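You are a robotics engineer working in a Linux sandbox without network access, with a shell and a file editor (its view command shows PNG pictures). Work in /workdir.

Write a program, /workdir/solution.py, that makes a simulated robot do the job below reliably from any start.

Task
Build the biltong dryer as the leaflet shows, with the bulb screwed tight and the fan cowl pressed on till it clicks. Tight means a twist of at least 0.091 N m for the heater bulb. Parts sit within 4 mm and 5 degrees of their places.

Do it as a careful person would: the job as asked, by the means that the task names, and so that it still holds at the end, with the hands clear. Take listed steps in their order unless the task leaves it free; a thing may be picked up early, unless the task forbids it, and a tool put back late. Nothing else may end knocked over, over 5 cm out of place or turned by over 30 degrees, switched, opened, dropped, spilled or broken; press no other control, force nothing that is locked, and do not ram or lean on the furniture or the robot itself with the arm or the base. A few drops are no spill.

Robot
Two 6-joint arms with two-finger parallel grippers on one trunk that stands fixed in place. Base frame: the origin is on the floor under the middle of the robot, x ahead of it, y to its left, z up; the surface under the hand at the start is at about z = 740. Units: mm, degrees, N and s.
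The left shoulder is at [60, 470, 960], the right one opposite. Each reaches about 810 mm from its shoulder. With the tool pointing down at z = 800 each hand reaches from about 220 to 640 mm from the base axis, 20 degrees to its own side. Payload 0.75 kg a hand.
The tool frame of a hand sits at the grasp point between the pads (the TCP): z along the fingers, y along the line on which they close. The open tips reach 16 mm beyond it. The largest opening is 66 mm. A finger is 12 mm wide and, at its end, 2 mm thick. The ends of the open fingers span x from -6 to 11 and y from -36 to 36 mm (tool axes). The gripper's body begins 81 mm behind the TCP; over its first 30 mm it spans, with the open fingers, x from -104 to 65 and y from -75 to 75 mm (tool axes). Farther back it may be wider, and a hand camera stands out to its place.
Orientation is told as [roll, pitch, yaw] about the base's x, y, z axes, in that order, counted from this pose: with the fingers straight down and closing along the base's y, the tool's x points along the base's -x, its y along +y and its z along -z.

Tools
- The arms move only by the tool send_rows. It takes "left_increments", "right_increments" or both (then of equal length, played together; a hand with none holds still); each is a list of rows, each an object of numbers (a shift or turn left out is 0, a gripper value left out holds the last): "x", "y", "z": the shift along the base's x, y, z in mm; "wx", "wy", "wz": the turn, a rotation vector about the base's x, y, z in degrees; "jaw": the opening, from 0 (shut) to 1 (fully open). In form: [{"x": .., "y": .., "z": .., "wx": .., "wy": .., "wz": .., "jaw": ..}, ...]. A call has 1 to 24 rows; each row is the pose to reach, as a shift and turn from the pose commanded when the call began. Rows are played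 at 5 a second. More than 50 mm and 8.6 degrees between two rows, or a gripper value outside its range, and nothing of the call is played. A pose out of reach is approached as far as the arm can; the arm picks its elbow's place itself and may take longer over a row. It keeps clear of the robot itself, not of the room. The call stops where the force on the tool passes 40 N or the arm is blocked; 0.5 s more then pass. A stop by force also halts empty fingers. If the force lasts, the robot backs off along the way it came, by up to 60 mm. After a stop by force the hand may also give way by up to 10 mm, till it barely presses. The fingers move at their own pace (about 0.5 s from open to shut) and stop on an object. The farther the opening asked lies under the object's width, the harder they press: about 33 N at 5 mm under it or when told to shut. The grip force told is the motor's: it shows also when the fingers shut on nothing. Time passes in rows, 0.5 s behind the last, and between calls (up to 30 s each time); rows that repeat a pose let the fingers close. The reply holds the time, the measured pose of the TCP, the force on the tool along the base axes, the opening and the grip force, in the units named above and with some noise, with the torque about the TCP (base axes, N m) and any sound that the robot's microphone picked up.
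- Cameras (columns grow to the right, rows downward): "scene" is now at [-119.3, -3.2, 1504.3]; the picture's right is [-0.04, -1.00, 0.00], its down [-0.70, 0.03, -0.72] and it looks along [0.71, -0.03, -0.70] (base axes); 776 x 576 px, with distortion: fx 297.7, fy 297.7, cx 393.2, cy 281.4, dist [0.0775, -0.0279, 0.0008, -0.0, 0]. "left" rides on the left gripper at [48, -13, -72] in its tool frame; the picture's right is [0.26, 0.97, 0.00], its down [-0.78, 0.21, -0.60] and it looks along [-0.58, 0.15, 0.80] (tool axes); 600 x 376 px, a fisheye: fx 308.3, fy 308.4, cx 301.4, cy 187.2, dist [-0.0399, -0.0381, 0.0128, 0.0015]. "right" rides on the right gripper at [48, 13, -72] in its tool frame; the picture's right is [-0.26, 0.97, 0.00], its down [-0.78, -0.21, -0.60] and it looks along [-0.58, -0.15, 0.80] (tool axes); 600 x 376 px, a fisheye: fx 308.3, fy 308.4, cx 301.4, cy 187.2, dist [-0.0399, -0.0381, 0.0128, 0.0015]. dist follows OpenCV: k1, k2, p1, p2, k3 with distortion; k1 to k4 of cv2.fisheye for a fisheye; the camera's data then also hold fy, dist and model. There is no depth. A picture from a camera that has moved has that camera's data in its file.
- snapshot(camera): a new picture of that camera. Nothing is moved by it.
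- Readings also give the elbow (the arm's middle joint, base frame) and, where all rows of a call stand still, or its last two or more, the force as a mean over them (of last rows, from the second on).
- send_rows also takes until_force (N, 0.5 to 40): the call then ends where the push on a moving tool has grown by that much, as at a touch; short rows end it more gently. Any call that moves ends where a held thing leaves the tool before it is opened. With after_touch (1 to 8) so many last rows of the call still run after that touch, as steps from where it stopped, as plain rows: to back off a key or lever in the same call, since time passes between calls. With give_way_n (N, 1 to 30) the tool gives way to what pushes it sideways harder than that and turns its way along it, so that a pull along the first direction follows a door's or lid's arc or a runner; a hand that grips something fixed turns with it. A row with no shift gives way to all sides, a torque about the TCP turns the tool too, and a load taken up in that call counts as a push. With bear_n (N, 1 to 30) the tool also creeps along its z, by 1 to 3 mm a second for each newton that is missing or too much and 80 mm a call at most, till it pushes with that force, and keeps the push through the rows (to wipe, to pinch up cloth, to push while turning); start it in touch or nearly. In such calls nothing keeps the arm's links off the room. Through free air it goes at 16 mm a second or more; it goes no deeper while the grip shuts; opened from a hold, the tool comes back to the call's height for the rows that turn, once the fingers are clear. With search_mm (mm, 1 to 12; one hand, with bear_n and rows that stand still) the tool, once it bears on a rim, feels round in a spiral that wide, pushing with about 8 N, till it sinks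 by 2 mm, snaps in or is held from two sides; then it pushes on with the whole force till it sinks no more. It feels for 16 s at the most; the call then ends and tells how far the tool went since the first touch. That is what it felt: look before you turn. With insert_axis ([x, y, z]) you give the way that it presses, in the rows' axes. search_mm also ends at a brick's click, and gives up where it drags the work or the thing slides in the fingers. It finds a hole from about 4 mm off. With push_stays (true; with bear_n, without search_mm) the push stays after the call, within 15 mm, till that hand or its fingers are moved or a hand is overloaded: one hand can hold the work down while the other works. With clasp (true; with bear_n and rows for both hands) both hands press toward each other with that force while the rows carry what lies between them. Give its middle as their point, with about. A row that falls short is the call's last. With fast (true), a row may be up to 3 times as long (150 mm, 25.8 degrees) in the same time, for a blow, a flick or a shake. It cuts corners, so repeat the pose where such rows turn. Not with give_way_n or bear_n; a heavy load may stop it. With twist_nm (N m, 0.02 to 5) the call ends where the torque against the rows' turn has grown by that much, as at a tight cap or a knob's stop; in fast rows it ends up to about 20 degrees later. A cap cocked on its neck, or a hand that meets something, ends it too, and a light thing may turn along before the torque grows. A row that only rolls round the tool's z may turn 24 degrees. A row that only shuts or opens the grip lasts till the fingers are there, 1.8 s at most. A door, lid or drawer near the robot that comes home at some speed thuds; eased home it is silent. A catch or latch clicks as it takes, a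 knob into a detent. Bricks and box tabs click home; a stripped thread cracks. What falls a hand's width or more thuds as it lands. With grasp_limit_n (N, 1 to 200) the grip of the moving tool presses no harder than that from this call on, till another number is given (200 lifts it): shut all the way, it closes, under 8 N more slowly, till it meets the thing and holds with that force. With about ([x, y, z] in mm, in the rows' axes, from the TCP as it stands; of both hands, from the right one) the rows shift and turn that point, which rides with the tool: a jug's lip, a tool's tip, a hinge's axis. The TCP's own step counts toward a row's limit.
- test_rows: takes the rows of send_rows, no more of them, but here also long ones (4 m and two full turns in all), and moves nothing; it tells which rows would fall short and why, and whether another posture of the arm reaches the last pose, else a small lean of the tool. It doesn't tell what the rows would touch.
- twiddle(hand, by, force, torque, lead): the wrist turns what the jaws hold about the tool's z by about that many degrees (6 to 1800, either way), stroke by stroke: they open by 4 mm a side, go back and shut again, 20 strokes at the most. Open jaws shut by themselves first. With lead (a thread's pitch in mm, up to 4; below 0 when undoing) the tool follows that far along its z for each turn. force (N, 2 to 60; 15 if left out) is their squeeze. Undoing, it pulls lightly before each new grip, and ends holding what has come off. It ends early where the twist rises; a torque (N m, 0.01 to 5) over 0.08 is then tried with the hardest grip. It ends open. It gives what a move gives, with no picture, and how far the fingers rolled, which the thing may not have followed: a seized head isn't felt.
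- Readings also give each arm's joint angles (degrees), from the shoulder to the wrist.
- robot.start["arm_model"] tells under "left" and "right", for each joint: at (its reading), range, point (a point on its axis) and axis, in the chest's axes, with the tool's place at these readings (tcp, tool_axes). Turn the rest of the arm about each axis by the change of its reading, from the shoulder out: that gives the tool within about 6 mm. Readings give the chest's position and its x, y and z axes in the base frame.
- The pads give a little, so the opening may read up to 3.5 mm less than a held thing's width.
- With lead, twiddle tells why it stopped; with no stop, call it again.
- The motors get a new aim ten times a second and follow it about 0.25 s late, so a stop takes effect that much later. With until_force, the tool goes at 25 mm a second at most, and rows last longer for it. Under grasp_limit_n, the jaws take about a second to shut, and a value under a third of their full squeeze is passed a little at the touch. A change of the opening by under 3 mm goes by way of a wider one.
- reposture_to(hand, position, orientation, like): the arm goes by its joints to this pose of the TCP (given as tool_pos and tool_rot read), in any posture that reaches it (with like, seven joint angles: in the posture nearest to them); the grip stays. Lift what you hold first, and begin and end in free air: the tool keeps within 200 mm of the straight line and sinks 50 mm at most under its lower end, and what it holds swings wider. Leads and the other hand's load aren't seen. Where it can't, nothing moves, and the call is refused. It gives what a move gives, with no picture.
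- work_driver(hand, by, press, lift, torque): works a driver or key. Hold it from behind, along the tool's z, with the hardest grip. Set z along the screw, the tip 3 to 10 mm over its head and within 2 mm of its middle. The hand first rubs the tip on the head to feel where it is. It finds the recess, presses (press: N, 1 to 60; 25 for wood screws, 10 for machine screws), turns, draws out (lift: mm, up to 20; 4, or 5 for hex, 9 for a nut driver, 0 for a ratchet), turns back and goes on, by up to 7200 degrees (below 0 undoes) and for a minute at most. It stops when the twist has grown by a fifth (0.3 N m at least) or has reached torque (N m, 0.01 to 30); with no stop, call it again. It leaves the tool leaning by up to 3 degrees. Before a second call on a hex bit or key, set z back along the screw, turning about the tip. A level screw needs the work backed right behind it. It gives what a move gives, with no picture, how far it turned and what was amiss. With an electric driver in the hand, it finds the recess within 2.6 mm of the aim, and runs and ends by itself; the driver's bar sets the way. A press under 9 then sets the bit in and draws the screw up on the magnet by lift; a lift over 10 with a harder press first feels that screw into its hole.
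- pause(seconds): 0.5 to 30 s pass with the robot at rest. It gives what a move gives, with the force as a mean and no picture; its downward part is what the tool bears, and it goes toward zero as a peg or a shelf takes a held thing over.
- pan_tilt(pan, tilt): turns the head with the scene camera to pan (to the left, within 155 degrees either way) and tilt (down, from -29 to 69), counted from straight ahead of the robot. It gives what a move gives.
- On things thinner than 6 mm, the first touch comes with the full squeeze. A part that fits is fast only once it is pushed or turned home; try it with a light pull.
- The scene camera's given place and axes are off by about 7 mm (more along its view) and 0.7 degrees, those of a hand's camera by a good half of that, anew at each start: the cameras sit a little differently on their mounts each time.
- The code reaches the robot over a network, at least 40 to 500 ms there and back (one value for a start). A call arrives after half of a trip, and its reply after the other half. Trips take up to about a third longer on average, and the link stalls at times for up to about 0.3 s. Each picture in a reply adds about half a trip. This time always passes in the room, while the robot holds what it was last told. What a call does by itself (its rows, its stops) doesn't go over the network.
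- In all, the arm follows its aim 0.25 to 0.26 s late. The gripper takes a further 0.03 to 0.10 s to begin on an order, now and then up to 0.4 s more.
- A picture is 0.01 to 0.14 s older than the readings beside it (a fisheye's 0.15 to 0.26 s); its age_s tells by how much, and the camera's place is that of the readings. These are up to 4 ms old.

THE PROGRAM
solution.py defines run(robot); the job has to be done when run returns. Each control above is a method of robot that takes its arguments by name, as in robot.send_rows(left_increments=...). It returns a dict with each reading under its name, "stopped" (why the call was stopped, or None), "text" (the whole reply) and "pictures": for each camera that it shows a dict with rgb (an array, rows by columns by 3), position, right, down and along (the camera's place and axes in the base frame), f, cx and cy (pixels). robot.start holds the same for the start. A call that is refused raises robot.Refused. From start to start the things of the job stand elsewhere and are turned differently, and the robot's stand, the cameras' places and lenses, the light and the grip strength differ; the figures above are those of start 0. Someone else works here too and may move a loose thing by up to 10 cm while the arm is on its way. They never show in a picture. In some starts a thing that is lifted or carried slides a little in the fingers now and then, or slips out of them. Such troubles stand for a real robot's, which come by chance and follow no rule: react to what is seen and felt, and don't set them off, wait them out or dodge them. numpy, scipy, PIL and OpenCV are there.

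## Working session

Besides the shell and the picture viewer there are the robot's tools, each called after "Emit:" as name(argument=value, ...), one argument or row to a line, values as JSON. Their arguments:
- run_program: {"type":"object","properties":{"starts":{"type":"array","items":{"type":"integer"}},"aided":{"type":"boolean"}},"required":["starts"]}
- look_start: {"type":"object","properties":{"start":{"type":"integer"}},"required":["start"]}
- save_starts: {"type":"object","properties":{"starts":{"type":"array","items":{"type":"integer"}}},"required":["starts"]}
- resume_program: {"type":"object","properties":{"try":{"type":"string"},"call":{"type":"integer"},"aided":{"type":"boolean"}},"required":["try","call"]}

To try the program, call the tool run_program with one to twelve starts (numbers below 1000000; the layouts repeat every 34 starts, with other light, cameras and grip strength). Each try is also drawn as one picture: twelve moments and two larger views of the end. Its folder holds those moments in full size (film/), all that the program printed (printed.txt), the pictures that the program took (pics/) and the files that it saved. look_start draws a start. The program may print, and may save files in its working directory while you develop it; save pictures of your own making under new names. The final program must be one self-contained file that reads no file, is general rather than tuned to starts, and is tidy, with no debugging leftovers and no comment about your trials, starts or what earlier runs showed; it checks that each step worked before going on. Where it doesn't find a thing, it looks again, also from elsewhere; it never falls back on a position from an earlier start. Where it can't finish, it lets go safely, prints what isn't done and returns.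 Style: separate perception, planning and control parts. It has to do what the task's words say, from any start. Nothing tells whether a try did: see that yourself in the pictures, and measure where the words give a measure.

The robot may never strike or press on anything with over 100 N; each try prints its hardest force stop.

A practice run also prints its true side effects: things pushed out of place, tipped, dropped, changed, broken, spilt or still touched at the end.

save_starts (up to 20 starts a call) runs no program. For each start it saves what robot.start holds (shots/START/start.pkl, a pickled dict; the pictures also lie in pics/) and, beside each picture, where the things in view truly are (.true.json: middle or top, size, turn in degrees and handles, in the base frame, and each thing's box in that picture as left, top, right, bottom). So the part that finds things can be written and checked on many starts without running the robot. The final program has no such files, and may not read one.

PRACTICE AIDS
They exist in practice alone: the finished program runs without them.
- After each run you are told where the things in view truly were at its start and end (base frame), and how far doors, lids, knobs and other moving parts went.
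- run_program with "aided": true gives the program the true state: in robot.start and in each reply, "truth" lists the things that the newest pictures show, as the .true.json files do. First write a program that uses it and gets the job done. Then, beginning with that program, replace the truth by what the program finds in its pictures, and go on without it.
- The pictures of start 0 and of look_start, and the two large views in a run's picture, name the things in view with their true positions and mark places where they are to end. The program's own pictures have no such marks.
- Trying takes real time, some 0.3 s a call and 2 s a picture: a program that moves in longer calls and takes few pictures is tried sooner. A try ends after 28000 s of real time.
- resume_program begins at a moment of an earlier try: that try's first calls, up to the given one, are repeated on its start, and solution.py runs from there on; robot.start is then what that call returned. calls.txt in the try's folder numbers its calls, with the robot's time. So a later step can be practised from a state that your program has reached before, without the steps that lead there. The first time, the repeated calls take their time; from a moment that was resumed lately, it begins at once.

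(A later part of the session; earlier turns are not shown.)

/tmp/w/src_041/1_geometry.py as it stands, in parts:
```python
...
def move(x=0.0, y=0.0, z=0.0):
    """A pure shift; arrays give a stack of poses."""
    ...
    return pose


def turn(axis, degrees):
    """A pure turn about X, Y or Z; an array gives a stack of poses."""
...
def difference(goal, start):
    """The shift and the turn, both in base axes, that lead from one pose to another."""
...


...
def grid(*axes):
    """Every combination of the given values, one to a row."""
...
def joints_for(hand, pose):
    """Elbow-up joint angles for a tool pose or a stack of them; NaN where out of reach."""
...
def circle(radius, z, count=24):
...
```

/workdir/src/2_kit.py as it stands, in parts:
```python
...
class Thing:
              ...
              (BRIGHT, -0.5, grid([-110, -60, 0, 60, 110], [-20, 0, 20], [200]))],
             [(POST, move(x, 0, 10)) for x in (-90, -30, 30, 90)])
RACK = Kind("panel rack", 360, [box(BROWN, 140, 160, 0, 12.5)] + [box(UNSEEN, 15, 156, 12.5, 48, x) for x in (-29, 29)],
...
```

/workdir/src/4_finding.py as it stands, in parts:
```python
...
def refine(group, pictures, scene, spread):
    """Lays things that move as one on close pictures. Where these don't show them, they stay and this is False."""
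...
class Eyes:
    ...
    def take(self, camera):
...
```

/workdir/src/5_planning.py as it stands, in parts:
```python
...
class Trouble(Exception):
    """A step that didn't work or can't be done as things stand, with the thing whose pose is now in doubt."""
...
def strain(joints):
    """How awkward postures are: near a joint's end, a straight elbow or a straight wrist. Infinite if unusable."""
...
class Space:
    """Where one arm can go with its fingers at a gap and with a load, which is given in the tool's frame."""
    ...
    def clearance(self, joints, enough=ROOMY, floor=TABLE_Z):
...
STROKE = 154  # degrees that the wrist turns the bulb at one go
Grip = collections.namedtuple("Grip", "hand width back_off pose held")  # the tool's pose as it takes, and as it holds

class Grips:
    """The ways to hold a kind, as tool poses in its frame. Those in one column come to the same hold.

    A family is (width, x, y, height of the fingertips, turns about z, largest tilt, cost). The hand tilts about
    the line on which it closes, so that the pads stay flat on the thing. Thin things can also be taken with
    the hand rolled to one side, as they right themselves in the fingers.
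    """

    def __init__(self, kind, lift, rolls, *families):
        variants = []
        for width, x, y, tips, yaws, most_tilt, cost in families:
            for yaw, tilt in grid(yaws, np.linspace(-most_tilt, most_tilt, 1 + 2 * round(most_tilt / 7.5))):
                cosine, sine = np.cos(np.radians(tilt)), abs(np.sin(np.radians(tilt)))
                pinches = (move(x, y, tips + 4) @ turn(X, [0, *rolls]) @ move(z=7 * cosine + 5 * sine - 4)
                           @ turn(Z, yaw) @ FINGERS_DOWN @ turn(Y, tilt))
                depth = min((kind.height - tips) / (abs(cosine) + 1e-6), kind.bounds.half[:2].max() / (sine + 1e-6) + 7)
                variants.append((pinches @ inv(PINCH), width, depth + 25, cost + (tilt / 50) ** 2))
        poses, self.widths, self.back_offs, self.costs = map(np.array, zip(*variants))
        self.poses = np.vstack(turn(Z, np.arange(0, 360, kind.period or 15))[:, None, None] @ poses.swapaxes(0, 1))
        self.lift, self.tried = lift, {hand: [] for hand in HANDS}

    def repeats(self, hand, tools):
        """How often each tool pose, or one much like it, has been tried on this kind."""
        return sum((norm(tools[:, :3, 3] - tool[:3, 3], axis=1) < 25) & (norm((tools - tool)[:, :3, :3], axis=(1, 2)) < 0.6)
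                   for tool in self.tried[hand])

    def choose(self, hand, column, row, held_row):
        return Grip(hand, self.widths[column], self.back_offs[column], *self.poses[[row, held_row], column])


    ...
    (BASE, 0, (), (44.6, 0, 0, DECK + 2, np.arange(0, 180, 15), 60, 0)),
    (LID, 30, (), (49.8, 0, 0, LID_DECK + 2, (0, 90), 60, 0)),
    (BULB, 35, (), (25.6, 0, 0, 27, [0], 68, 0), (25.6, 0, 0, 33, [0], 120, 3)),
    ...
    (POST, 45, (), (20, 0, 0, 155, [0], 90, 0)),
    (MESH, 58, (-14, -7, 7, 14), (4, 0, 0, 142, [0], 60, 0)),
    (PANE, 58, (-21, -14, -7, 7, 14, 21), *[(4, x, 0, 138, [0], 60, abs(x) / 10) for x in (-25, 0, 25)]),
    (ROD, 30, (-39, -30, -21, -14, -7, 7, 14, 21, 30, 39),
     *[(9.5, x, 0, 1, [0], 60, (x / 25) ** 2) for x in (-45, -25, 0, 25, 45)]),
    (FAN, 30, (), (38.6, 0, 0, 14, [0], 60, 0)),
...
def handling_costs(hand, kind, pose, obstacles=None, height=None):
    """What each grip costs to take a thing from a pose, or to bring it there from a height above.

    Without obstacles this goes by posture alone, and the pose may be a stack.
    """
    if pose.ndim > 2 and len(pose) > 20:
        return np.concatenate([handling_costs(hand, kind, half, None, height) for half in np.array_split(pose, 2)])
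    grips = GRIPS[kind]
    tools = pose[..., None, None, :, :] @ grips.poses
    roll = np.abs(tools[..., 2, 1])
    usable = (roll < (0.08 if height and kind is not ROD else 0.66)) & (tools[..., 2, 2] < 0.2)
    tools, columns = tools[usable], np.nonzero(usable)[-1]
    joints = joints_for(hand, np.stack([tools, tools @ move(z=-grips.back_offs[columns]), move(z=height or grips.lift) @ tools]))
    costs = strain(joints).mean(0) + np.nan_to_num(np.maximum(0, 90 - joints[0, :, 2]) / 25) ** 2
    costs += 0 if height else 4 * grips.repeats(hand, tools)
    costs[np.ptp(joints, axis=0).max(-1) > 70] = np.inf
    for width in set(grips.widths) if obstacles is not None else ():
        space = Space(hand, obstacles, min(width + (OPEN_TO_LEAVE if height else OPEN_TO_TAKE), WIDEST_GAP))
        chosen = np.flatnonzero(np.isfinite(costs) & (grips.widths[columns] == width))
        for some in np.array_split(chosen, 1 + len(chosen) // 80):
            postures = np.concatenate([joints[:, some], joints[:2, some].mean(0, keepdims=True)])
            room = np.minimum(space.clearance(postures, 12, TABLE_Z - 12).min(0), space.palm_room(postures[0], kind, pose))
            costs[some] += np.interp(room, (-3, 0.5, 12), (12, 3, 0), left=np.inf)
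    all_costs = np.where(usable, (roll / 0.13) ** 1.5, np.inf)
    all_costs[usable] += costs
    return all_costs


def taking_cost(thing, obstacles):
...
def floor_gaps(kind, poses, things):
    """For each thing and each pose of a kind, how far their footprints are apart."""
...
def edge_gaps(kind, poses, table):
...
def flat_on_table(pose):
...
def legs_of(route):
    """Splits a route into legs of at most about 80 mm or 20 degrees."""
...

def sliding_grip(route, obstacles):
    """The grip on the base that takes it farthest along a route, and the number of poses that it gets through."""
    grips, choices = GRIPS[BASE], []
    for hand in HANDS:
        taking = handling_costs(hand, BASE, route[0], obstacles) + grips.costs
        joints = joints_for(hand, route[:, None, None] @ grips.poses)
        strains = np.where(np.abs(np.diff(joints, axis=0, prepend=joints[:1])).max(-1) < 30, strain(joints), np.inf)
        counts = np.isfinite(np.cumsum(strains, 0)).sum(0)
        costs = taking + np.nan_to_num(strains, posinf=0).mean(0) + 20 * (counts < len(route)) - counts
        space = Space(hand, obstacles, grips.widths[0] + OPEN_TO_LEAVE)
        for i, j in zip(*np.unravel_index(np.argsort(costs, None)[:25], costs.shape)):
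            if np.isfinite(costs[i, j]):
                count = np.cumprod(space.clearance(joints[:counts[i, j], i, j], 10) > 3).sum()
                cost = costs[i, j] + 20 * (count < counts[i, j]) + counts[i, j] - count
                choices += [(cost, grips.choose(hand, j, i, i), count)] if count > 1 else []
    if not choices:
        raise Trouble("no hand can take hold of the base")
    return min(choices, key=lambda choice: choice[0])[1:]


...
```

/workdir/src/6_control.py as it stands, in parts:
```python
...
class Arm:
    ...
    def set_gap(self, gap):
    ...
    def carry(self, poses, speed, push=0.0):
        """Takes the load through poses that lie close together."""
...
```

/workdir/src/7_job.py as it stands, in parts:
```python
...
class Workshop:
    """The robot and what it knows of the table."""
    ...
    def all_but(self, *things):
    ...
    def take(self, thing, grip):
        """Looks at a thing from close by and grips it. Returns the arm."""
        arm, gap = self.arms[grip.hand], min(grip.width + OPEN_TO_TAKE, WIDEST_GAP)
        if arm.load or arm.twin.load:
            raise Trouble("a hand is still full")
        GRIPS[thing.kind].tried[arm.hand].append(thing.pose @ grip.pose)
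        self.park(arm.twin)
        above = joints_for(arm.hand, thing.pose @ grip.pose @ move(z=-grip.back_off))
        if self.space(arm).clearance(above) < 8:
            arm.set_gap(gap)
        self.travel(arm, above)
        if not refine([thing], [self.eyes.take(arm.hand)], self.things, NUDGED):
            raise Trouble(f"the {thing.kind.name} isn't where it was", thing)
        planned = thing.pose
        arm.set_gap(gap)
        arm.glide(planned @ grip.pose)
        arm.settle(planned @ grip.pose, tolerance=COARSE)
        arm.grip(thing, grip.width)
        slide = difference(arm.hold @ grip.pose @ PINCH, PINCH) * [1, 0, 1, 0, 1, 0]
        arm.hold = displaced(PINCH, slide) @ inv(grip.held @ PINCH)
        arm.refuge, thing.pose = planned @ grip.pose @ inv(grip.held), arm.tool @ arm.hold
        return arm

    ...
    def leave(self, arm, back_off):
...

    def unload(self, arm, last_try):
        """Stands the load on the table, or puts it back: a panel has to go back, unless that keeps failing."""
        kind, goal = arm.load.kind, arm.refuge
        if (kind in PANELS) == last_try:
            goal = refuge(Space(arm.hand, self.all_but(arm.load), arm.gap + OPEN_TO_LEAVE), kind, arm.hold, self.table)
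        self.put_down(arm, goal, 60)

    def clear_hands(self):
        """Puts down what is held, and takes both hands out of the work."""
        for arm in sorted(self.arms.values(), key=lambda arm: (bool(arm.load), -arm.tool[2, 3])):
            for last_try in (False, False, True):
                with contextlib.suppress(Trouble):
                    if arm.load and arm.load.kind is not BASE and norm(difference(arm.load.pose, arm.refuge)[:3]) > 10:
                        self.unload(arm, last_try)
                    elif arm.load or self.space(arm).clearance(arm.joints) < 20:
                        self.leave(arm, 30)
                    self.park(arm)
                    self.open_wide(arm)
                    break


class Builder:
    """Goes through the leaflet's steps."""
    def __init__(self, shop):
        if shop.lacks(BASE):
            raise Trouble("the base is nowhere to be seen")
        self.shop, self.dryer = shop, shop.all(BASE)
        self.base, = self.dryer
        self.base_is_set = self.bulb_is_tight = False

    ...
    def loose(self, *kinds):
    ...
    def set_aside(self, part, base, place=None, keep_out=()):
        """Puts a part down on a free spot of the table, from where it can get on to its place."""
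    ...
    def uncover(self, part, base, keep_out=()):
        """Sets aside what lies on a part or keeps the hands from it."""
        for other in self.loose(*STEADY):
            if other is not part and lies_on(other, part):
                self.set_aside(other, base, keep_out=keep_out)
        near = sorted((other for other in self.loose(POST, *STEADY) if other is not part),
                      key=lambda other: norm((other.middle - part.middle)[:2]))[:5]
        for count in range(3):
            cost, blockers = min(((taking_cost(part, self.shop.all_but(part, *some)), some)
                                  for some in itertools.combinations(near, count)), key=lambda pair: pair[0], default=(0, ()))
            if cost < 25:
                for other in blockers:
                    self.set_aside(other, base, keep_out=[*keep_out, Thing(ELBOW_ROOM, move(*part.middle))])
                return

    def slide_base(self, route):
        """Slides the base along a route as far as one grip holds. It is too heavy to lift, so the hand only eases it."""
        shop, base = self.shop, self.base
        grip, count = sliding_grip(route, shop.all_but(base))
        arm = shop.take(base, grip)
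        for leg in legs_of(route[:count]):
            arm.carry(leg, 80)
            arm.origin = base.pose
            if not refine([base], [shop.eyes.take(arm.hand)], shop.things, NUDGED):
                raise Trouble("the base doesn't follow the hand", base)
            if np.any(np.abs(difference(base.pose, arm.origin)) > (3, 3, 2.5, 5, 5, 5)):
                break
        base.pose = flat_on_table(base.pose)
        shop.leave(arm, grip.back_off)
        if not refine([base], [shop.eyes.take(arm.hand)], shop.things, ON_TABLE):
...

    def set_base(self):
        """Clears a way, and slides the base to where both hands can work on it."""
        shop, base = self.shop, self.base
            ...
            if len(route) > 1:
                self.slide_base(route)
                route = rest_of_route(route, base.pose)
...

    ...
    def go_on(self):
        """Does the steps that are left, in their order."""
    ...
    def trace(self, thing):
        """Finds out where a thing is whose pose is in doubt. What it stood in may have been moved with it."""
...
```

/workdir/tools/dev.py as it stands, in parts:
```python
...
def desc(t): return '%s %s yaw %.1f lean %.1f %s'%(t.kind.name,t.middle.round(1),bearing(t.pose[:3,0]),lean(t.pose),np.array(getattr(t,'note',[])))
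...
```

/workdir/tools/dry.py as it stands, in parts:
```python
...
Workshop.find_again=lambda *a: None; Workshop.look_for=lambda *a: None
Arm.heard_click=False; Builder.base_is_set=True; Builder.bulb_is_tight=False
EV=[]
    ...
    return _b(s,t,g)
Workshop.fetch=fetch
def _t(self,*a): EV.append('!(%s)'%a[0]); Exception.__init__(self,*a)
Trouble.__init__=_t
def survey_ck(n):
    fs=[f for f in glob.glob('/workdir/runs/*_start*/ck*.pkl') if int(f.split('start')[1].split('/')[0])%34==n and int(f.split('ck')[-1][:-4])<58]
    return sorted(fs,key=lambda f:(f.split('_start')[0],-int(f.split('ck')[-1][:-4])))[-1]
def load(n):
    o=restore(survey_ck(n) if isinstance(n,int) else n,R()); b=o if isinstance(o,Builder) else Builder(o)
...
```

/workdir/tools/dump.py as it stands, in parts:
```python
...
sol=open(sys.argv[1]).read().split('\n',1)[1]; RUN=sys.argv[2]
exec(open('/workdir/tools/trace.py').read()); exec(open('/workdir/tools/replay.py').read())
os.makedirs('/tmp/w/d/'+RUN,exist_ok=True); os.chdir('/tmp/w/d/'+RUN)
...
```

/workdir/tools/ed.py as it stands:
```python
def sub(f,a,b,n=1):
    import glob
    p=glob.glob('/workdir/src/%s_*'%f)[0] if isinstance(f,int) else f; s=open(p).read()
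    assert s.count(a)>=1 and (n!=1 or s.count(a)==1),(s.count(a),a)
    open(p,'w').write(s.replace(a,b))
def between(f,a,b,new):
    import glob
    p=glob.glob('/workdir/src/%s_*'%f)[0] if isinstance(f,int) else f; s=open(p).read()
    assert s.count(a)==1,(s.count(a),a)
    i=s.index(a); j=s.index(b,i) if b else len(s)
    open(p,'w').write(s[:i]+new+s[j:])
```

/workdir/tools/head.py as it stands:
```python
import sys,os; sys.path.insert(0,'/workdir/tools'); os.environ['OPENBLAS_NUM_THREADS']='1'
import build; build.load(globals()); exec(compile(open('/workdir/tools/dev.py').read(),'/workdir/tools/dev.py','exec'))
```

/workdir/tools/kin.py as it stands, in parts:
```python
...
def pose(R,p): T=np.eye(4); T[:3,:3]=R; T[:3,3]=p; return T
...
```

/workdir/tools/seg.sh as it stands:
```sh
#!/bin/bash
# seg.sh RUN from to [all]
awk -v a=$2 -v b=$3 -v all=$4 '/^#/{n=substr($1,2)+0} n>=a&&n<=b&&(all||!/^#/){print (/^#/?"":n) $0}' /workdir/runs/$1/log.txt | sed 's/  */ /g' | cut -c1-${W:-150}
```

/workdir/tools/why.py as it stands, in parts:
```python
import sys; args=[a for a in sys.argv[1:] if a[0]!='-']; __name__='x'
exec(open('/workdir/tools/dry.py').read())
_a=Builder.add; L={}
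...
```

```bash
cd /workdir; cat > /tmp/w/e3.py <<'E'
exec(open('/workdir/tools/ed.py').read())
sub(5,'"hand width back_off pose held")  #','"hand width gap back_off pose held")  #')
between(5,'    A family is (width','    def repeats','''    A family is (width, x, y, height of the fingertips, turns about z, largest tilt, cost). The hand tilts about
    the line on which it closes, so that the pads stay flat on the thing. Thin things right themselves in the
    fingers, so they can also be taken askew: each skew is (turn about z, roll to one side).
    """

    def __init__(self, kind, lift, skews, *families):
        variants, (swings, rolls) = [], np.transpose([(0, 0), *skews])
        for width, x, y, tips, yaws, most_tilt, cost in families:
            for yaw, tilt in grid(yaws, np.linspace(-most_tilt, most_tilt, 1 + 2 * round(most_tilt / 7.5))):
                cosine, sine = np.cos(np.radians(tilt)), abs(np.sin(np.radians(tilt)))
                pinches = (move(x, y, tips + 4) @ turn(Z, swings) @ turn(X, rolls) @ move(z=7 * cosine + 5 * sine - 4)
                           @ turn(Z, yaw) @ FINGERS_DOWN @ turn(Y, tilt))
                depth = min((kind.height - tips) / (abs(cosine) + 1e-6), kind.bounds.half[:2].max() / (sine + 1e-6) + 7)
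                variants.append((pinches @ inv(PINCH), width, depth + 25, cost + (tilt / 50) ** 2))
        poses, self.widths, self.back_offs, self.costs = map(np.array, zip(*variants))
        self.poses = np.vstack(turn(Z, np.arange(0, 360, kind.period or 15))[:, None, None] @ poses.swapaxes(0, 1))
        self.swings = np.resize(np.abs(swings), len(self.poses))
        self.gaps = np.minimum(self.widths + OPEN_TO_TAKE + self.swings[:, None] / 2, WIDEST_GAP)
        self.lift, self.tried = lift, {hand: [] for hand in HANDS}

''')
sub(5,'''        return Grip(hand, self.widths[column], self.back_offs[column], *self.poses[[row, held_row], column])''',
'''        return Grip(hand, self.widths[column], self.gaps[row, column], self.back_offs[column],
                    *self.poses[[row, held_row], column])''')
sub(5,'(MESH, 58, (-14, -7, 7, 14),','(MESH, 58, grid([0], [-14, -7, 7, 14]),')
sub(5,'(PANE, 58, (-21, -14, -7, 7, 14, 21),','(PANE, 58, grid([0], [-21, -14, -7, 7, 14, 21]),')
sub(5,'''(ROD, 30, (-39, -30, -21, -14, -7, 7, 14, 21, 30, 39),
     *[(9.5, x, 0, 1, [0], 60, (x / 25) ** 2) for x in (-45, -25, 0, 25, 45)]),''','''(ROD, 30, [*grid([0], [-21, -14, -7, 7, 14, 21]), *grid([-45, -25, 25, 45], [-12, 0, 12])],
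     *[(9.5, x, 0, 1, [0], 60, (x / 25) ** 2) for x in (-40, -20, 0, 20, 40)]),''')
sub(5,'''    (LID, 30, (),''','''    (STAND, 0, (), *[(28.8, x, 24.9, 25, [0], 23, abs(x) / 60) for x in (-90, -30, 30, 90)],
     *[(28.8, x, 24.9, 25, [180], 23, abs(x) / 60) for x in (-90, -30, 30, 90)]),
    (LID, 30, (),''')
sub(5,'''    (STAND, 0, (), *[(28.8, x, 24.9, 25, [0], 23, abs(x) / 60) for x in (-90, -30, 30, 90)],
     *[(28.8, x, 24.9, 25, [180], 23, abs(x) / 60) for x in (-90, -30, 30, 90)]),''','''    (STAND, 0, (), *[(28.8, x, 24.9, 25, (0, 180), 23, abs(x) / 60) for x in (-90, -30, 30, 90)]),''')
between(5,'    usable = (roll < (0.08','        for some in np.array_split(chosen','''    usable = (roll < (0.08 if height and kind is not ROD else 0.66)) & (tools[..., 2, 2] < 0.2)
    usable &= (grips.swings[:, None] == 0) | (not height)
    tools, (rows, columns) = tools[usable], np.nonzero(usable)[-2:]
    joints = joints_for(hand, np.stack([tools, tools @ move(z=-grips.back_offs[columns]), move(z=height or grips.lift) @ tools]))
    costs = strain(joints).mean(0) + np.nan_to_num(np.maximum(0, 90 - joints[0, :, 2]) / 25) ** 2
    costs += 0 if height else 4 * grips.repeats(hand, tools) + grips.swings[rows] / 8
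    costs[np.ptp(joints, axis=0).max(-1) > 70] = np.inf
    gaps = np.minimum(grips.widths[columns] + OPEN_TO_LEAVE, WIDEST_GAP) if height else grips.gaps[rows, columns]
    for gap in set(gaps) if obstacles is not None else ():
        space = Space(hand, obstacles, gap)
        chosen = np.flatnonzero(np.isfinite(costs) & (gaps == gap))
''')
between(5,'def sliding_grip(','        joints = joints_for(hand, route[:, None','''def making_way(stand, part, things, table):
    """A short route for the empty stand that best frees a part lying close by it."""
    others = [thing for thing in things if thing not in (stand, part)]
    poses = move(*np.vstack([circle(radius, 0, 12) for radius in (20, 33)]).T) @ stand.pose
    poses = poses[np.minimum(floor_gaps(STAND, poses, others + [part]).min(0), edge_gaps(STAND, poses, table)) > 4]
    return np.linspace(stand.pose, min([stand.pose, *poses], key=lambda pose: taking_cost(part, [Thing(STAND, pose), *others])), 3)


def sliding_grip(kind, route, obstacles):
    """The grip that takes a thing farthest along a route, and the number of poses that it gets through."""
    grips, choices = GRIPS[kind], []
    for hand in HANDS:
        taking = handling_costs(hand, kind, route[0], obstacles) + grips.costs
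''')
sub(5,'raise Trouble("no hand can take hold of the base")','raise Trouble(f"no hand can take hold of the {kind.name}")')
between(7,'    def slide_base(self, route):','    def set_base','')
sub(7,'''    def unload(self''','''    def slide(self, thing, route):
        """Slides a heavy thing along a route as far as one grip holds. The hand bears only a part of its weight."""
        grip, count = sliding_grip(thing.kind, route, self.all_but(thing))
        arm = self.take(thing, grip)
        for leg in legs_of(route[:count]):
            arm.carry(leg, 80)
            arm.origin = thing.pose
            if not refine([thing], [self.eyes.take(arm.hand)], self.things, NUDGED):
                raise Trouble(f"the {thing.kind.name} doesn't follow the hand", thing)
            if np.any(np.abs(difference(thing.pose, arm.origin)) > (3, 3, 2.5, 5, 5, 5)):
                break
        thing.pose = flat_on_table(thing.pose)
        self.leave(arm, grip.back_off)
        if not refine([thing], [self.eyes.take(arm.hand)], self.things, ON_TABLE):
            raise Trouble(f"the {thing.kind.name} isn't where it was left", thing)

    def unload(self''')
sub(7,'self.slide_base(route)','shop.slide(base, route)')
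sub(7,'arm.load.kind is not BASE and','arm.load.kind in PLACES and')
sub(7,'''                    self.set_aside(other, base, keep_out=[*keep_out, Thing(ELBOW_ROOM, move(*part.middle))])
                return
''','''                    self.set_aside(other, base, keep_out=[*keep_out, Thing(ELBOW_ROOM, move(*part.middle))])
                return
        for stand in self.shop.all(STAND):
            if clearance(*part.beads, [stand]) < 50 and not (self.loose(POST) or self.stand_is_shifted):
                self.shop.slide(stand, making_way(stand, part, self.shop.things, self.shop.table))
                self.stand_is_shifted = True
''')
sub(7,'self.base_is_set = self.bulb_is_tight = False','self.base_is_set = self.bulb_is_tight = self.stand_is_shifted = False')
sub(7,'''arm, gap = self.arms[grip.hand], min(grip.width + OPEN_TO_TAKE, WIDEST_GAP)''','''arm = self.arms[grip.hand]''')
sub(7,'arm.set_gap(gap)','arm.set_gap(grip.gap)',0)
for f in ('/workdir/tools/dry.py','/workdir/tools/trace.py'): sub(f,'Builder.base_is_set=True','Builder.stand_is_shifted=False; Builder.base_is_set=True')
sub('/workdir/tools/dry.py','Workshop.fetch=fetch\n','''Workshop.fetch=fetch
_sl=Workshop.slide
def slide(s,t,r):
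    if t.kind is STAND: EV.append('stand%s'%(r[-1]-r[0])[:2,3].round())
    _sl(s,t,r)
Workshop.slide=slide
''')
E
python /tmp/w/e3.py; (python tools/dry.py 12 & python tools/dry.py 16; wait); ls runs/040_start95/pics | head -3; grep -n "TAKE post" runs/040_start95/log.txt | head -8; tools/seg.sh 040_start95 0 2000 | grep "TAKE post"
```

```text
16 43s @428,215,83 bulb>1 bulbL0 dishL5 dishL6 shie>0 shieL0 postL4 postL6 postR3 postR4 meshL1 meshL1 paneL2 paneL4 rodL2 rod>4 rodL1 stand[-29. -16.] rod>9 rodL0 lidL0 fan>0 fanL3 cowlL2
12 48s lid>0 cowl>0 dish>1 @399,56,77 post>0 bulbR5 dishL5 dishR6 shieR1 postL2 postR4 postR0 postR1 meshL1 meshL7 paneL2 paneL5 rodR8 rodR8 !(the rod can't be taken anywhere) FAILED
000_left.json
000_left.png
000_right.json
415:TAKE post [ 546.1 -260.7  844.9] yaw -84.5 lean 0.0 [] right tilt 75 roll 0
464:TAKE post [528.7 -81.6 844.9] yaw -84.5 lean 0.0 [] right tilt 45 roll 0
675:TAKE post [ 534.5 -141.3  844.9] yaw -84.5 lean 0.0 [] right tilt 29 roll 0
734:TAKE post [ 540.3 -201.   844.9] yaw -84.5 lean 0.0 [] right tilt 45 roll 0
299TAKE post [ 546.1 -260.7 844.9] yaw -84.5 lean 0.0 [] right tilt 75 roll 0
330TAKE post [528.7 -81.6 844.9] yaw -84.5 lean 0.0 [] right tilt 45 roll 0
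461TAKE post [ 534.5 -141.3 844.9] yaw -84.5 lean 0.0 [] right tilt 29 roll 0
504TAKE post [ 540.3 -201. 844.9] yaw -84.5 lean 0.0 [] right tilt 45 roll 0
```

```bash
cd /workdir; cat > /tmp/w/d12.py <<'E'
import sys; sys.argv=sys.argv[:1]
exec(open('/workdir/tools/dry.py').read())
b=load(12); s=b.shop; t=s.all(ROD)[1]
try: b.set_base(); b.go_on()
except Trouble: pass
for x in s.all_but(t):
    if norm(x.middle-t.middle)<400: print(desc(x),'%.1f'%taking_cost(t,[x]))
print(taking_cost(t,s.all_but(t)),taking_cost(t,[]),t in b.dryer)
E
python /tmp/w/d12.py; grep -n "^#50[0-9]" runs/040_start95/log.txt | cut -c1-60; ls runs/040_start95/ | grep "o_050"
```

```text
base [399.7  56.2 763.7] yaw 77.4 lean 0.0 [0.73 0.91] inf
post stand [ 568.8 -326.6  756. ] yaw 87.8 lean 0.1 [0.74 0.61] inf
post [326.3 -19.7 841.3] yaw 77.4 lean 0.0 [] inf
post [433.7 -43.7 841.3] yaw 77.4 lean 0.0 [] inf
post [473.  132.  841.3] yaw 77.4 lean 0.0 [] inf
leaflet [ 869.6 -303.5  886.1] yaw -91.4 lean 0.7 [0.73 0.93] inf
panel rack [601.  222.8 763.9] yaw -63.7 lean 0.0 [0.79 0.79] inf
mesh panel [380.  -31.7 852.9] yaw 167.4 lean 0.0 [] inf
notched pane [453.3  44.2 852.9] yaw -102.6 lean 0.0 [] inf
tray [ 452.5 -252.   750.6] yaw -89.9 lean 0.0 [0.83 0.87] inf
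dish [387.9   3.5 776.1] yaw 77.4 lean 0.0 [0.76 0.76] inf
dish [411.4 108.9 776.1] yaw 77.4 lean 0.0 [0.62 0.81] inf
shield [399.7  56.2 804. ] yaw 77.4 lean 0.0 [0.78 0.97] inf
bulb [399.7  56.2 805.8] yaw 77.4 lean 0.0 [0.7  0.86] inf
rod [399.7  56.2 929.3] yaw 167.4 lean 0.0 [0.84 0.98] inf
rod [388.7   7.4 929.3] yaw 167.4 lean 0.0 [0.76 0.95] inf
inf inf False
726:#500 send r 2 cpu0.0 t1081.4 [261.0, 45.5, 924.7] F [1.5
727:#501 send r 12 cpu0.0 t1084.4 [259.3, 16.4, 968.2] F [-2
728:#502 send r 2 cpu0.0 t1086.5 [258.5, 16.6, 968.8] F [-3.
729:#503 snapshot cpu0.0 {'camera': 'right'}
730:#504 snapshot cpu0.0 {'camera': 'left'}
735:#505 send l 13 cpu0.9 t1090.9 [329.0, 371.8, 1020.6] F [
736:#506 send l 13 cpu0.0 t1094.1 [300.2, 436.6, 1076.5] F [
737:#507 send r 19 cpu0.1 t1098.6 [400.5, -23.3, 1097.2] F [
738:#508 send r 18 cpu0.0 t1102.8 [540.8, -242.7, 951.4] F [
739:#509 snapshot cpu0.0 {'camera': 'right'}
o_0503_relate.jpg
o_0509_refine.jpg
```

```bash
cd /workdir; cat > /tmp/w/skew3.py <<'E'
import sys; sys.argv=sys.argv[:1]
exec(open('/workdir/tools/dry.py').read())
b=load(12); s=b.shop; t=s.all(ROD)[1]
for roll0 in (0,7,14,21,28):
  out=[]
  for sk0 in (0,25,35,45,55,65,90):
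    G=grid([-40,40],[-sk0,sk0],[-roll0,roll0],np.arange(-67.5,68,7.5),[0,180]); x,sk,roll,tilt,fl=G.T
    c,sn=np.cos(np.radians(tilt)),abs(np.sin(np.radians(tilt)))
    T=t.pose@move(x,0,5)@turn(Z,sk)@turn(X,roll)@move(z=7*c+5*sn-4)@turn(Z,fl)@FINGERS_DOWN@turn(Y,tilt)@inv(PINCH)
    J=joints_for('right',np.stack([T,move(z=30)@T,T@move(z=-35)])); st=strain(J).mean(0); i=st.argmin()
    out.append('%d: %.1f t%d e%.0f'%(sk0,st[i],tilt[i],np.nanmax(np.nan_to_num(J[0,:,2]))))
  print(roll0,' | '.join(out))
E
python /tmp/w/skew3.py; cp runs/040_start95/o_0509_refine.jpg view/a.jpg
```

```text
0 0: inf t-67 e0 | 25: inf t-67 e0 | 35: inf t-67 e0 | 45: inf t-67 e40 | 55: inf t-67 e54 | 65: 1.5 t-60 e62 | 90: 2.0 t67 e70
7 0: inf t-67 e0 | 25: inf t-67 e0 | 35: inf t-67 e20 | 45: inf t-67 e45 | 55: 1.9 t52 e57 | 65: 1.7 t-67 e64 | 90: 1.9 t67 e70
14 0: inf t-67 e0 | 25: inf t-67 e0 | 35: inf t-67 e36 | 45: inf t-67 e51 | 55: 1.6 t-52 e60 | 65: 1.4 t-67 e65 | 90: 1.8 t37 e69
21 0: inf t-67 e0 | 25: inf t-67 e29 | 35: inf t-67 e45 | 45: 1.6 t-45 e55 | 55: 1.5 t-60 e62 | 65: 1.5 t67 e67 | 90: 1.5 t67 e69
28 0: inf t-67 e0 | 25: inf t-67 e43 | 35: 1.6 t-37 e52 | 45: 1.5 t-52 e59 | 55: 1.6 t60 e64 | 65: 1.4 t67 e68 | 90: 1.4 t-67 e68
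```

View /workdir/view/a.jpg

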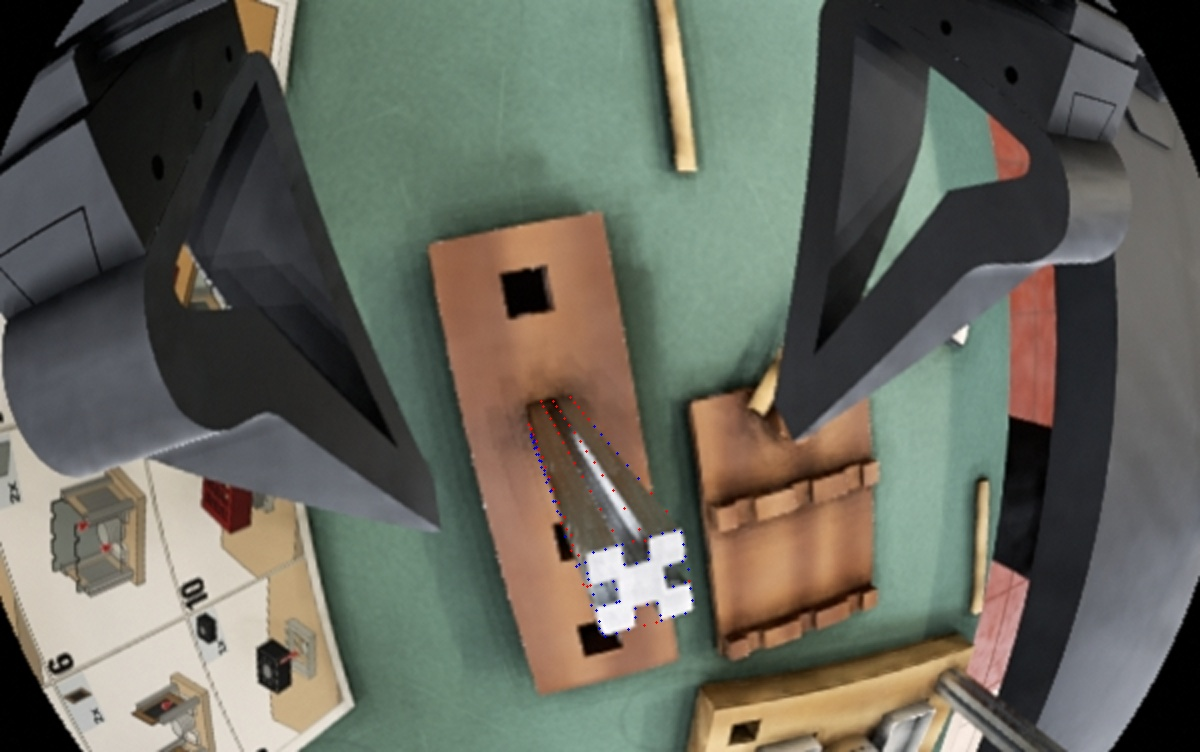

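```bash
cd /workdir; cat > /tmp/w/e4.py <<'E'
exec(open('/workdir/tools/ed.py').read())
sub(5,'grid([-45, -25, 25, 45], [-12, 0, 12])','grid([-55, -25, 25, 55], [-12, 0, 12])')
sub(5,'self.swings[:, None] / 2,','0.75 * self.swings[:, None],')
sub(2,'[(POST, move(x, 0, 10)) for x in (-90, -30, 30, 90)])','[(POST, move(x, 0, 10)) for x in (-90, -30, 30, 90)], mass=0.1)')
E
python /tmp/w/e4.py; (python tools/dry.py 12 1 5 7 & python tools/dry.py 0 2 6 20; wait); cat /tmp/w/sol_full.py | head -3
```

```text
0 28s cowl>0 dish>2 @372,20,76 bulbR1 dishR5 dishL5 shieR1 postR4 postR0 postR0 postR2 meshL2 meshL12 paneL7 paneL7 rodR7 rodR10 rodR14 lidL1 fanR4 cowlL2
12 38s lid>0 cowl>0 dish>1 @399,56,77 post>0 bulbR5 dishL5 dishR6 shieR1 postL2 postR4 postR0 postR1 meshL1 meshL7 paneL2 paneL5 rodL9 rodR12 rod>20 rodR3 lidL1 fanR5 cowlL2
2 46s cowl>0 dish>2 rod>0 rod>1 @317,139,-88 bulbL1 dishL4 dishR7 post>0 shieR4 postR4 postR0 postR2 postL5 meshL0 meshL1 paneL2 paneL4 rodL0 rodL0 rodR6 lidL0 fanR9 cowlL1
1 41s cowl>0 dish>0 rod>0 rod>3 @359,129,3 bulbL2 dishL5 dishL6 shieR2 postR3 postR5 postR1 postL3 meshL0 meshL0 paneL1 paneL4 rodL0 rodL0 rodR6 lidL0 fanR6 cowlL1
6 37s cowl>0 @335,82,86 bulbR1 rod>3 dishL7 dishR5 shieR1 postR4 postR7 postR2 postR1 meshL0 meshL3 paneL0 paneL1 rodL0 rodR2 rodL4 lidL1 fanR5 cowlL1
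5 41s rod>2 rod>0 @352,130,-4 bulbR3 dishR7 dishL8 shieR2 postR4 postL6 postR1 postR4 meshL0 meshL1 paneL0 paneL2 rodL0 rodL0 rodR6 lidL0 fanR7 cowlL3
20 43s @346,70,6 bulbR1 dishR6 rod>3 dishR7 shieR1 rod>8 postR4 postR2 postR1 postR2 meshL0 meshL1 paneL1 paneL5 rodR1 rodL1 rodR4 lidL0 fanR4 cowlL2
7 35s cowl>0 dish>0 bulb>1 @346,116,90 bulbL0 dishL5 dishR7 shieR2 postR14 postR6 postR2 postR3 meshL0 meshL2 paneL1 paneL2 rodR4 rodL7 rodL9 lidL0 fanR5 cowlL1
exec(open('/workdir/tools/head.py').read()); exec(open('/workdir/tools/trace.py').read())
MINUTES=75
SKIP=set(); NOW=[None]
```

```bash
cd /workdir; sed -i 's/^MINUTES=75/MINUTES=80/' /tmp/w/sol_full.py; cp /tmp/w/sol_full.py solution.py; cp -r src /tmp/w/src_042
```

```text
(no output)
```

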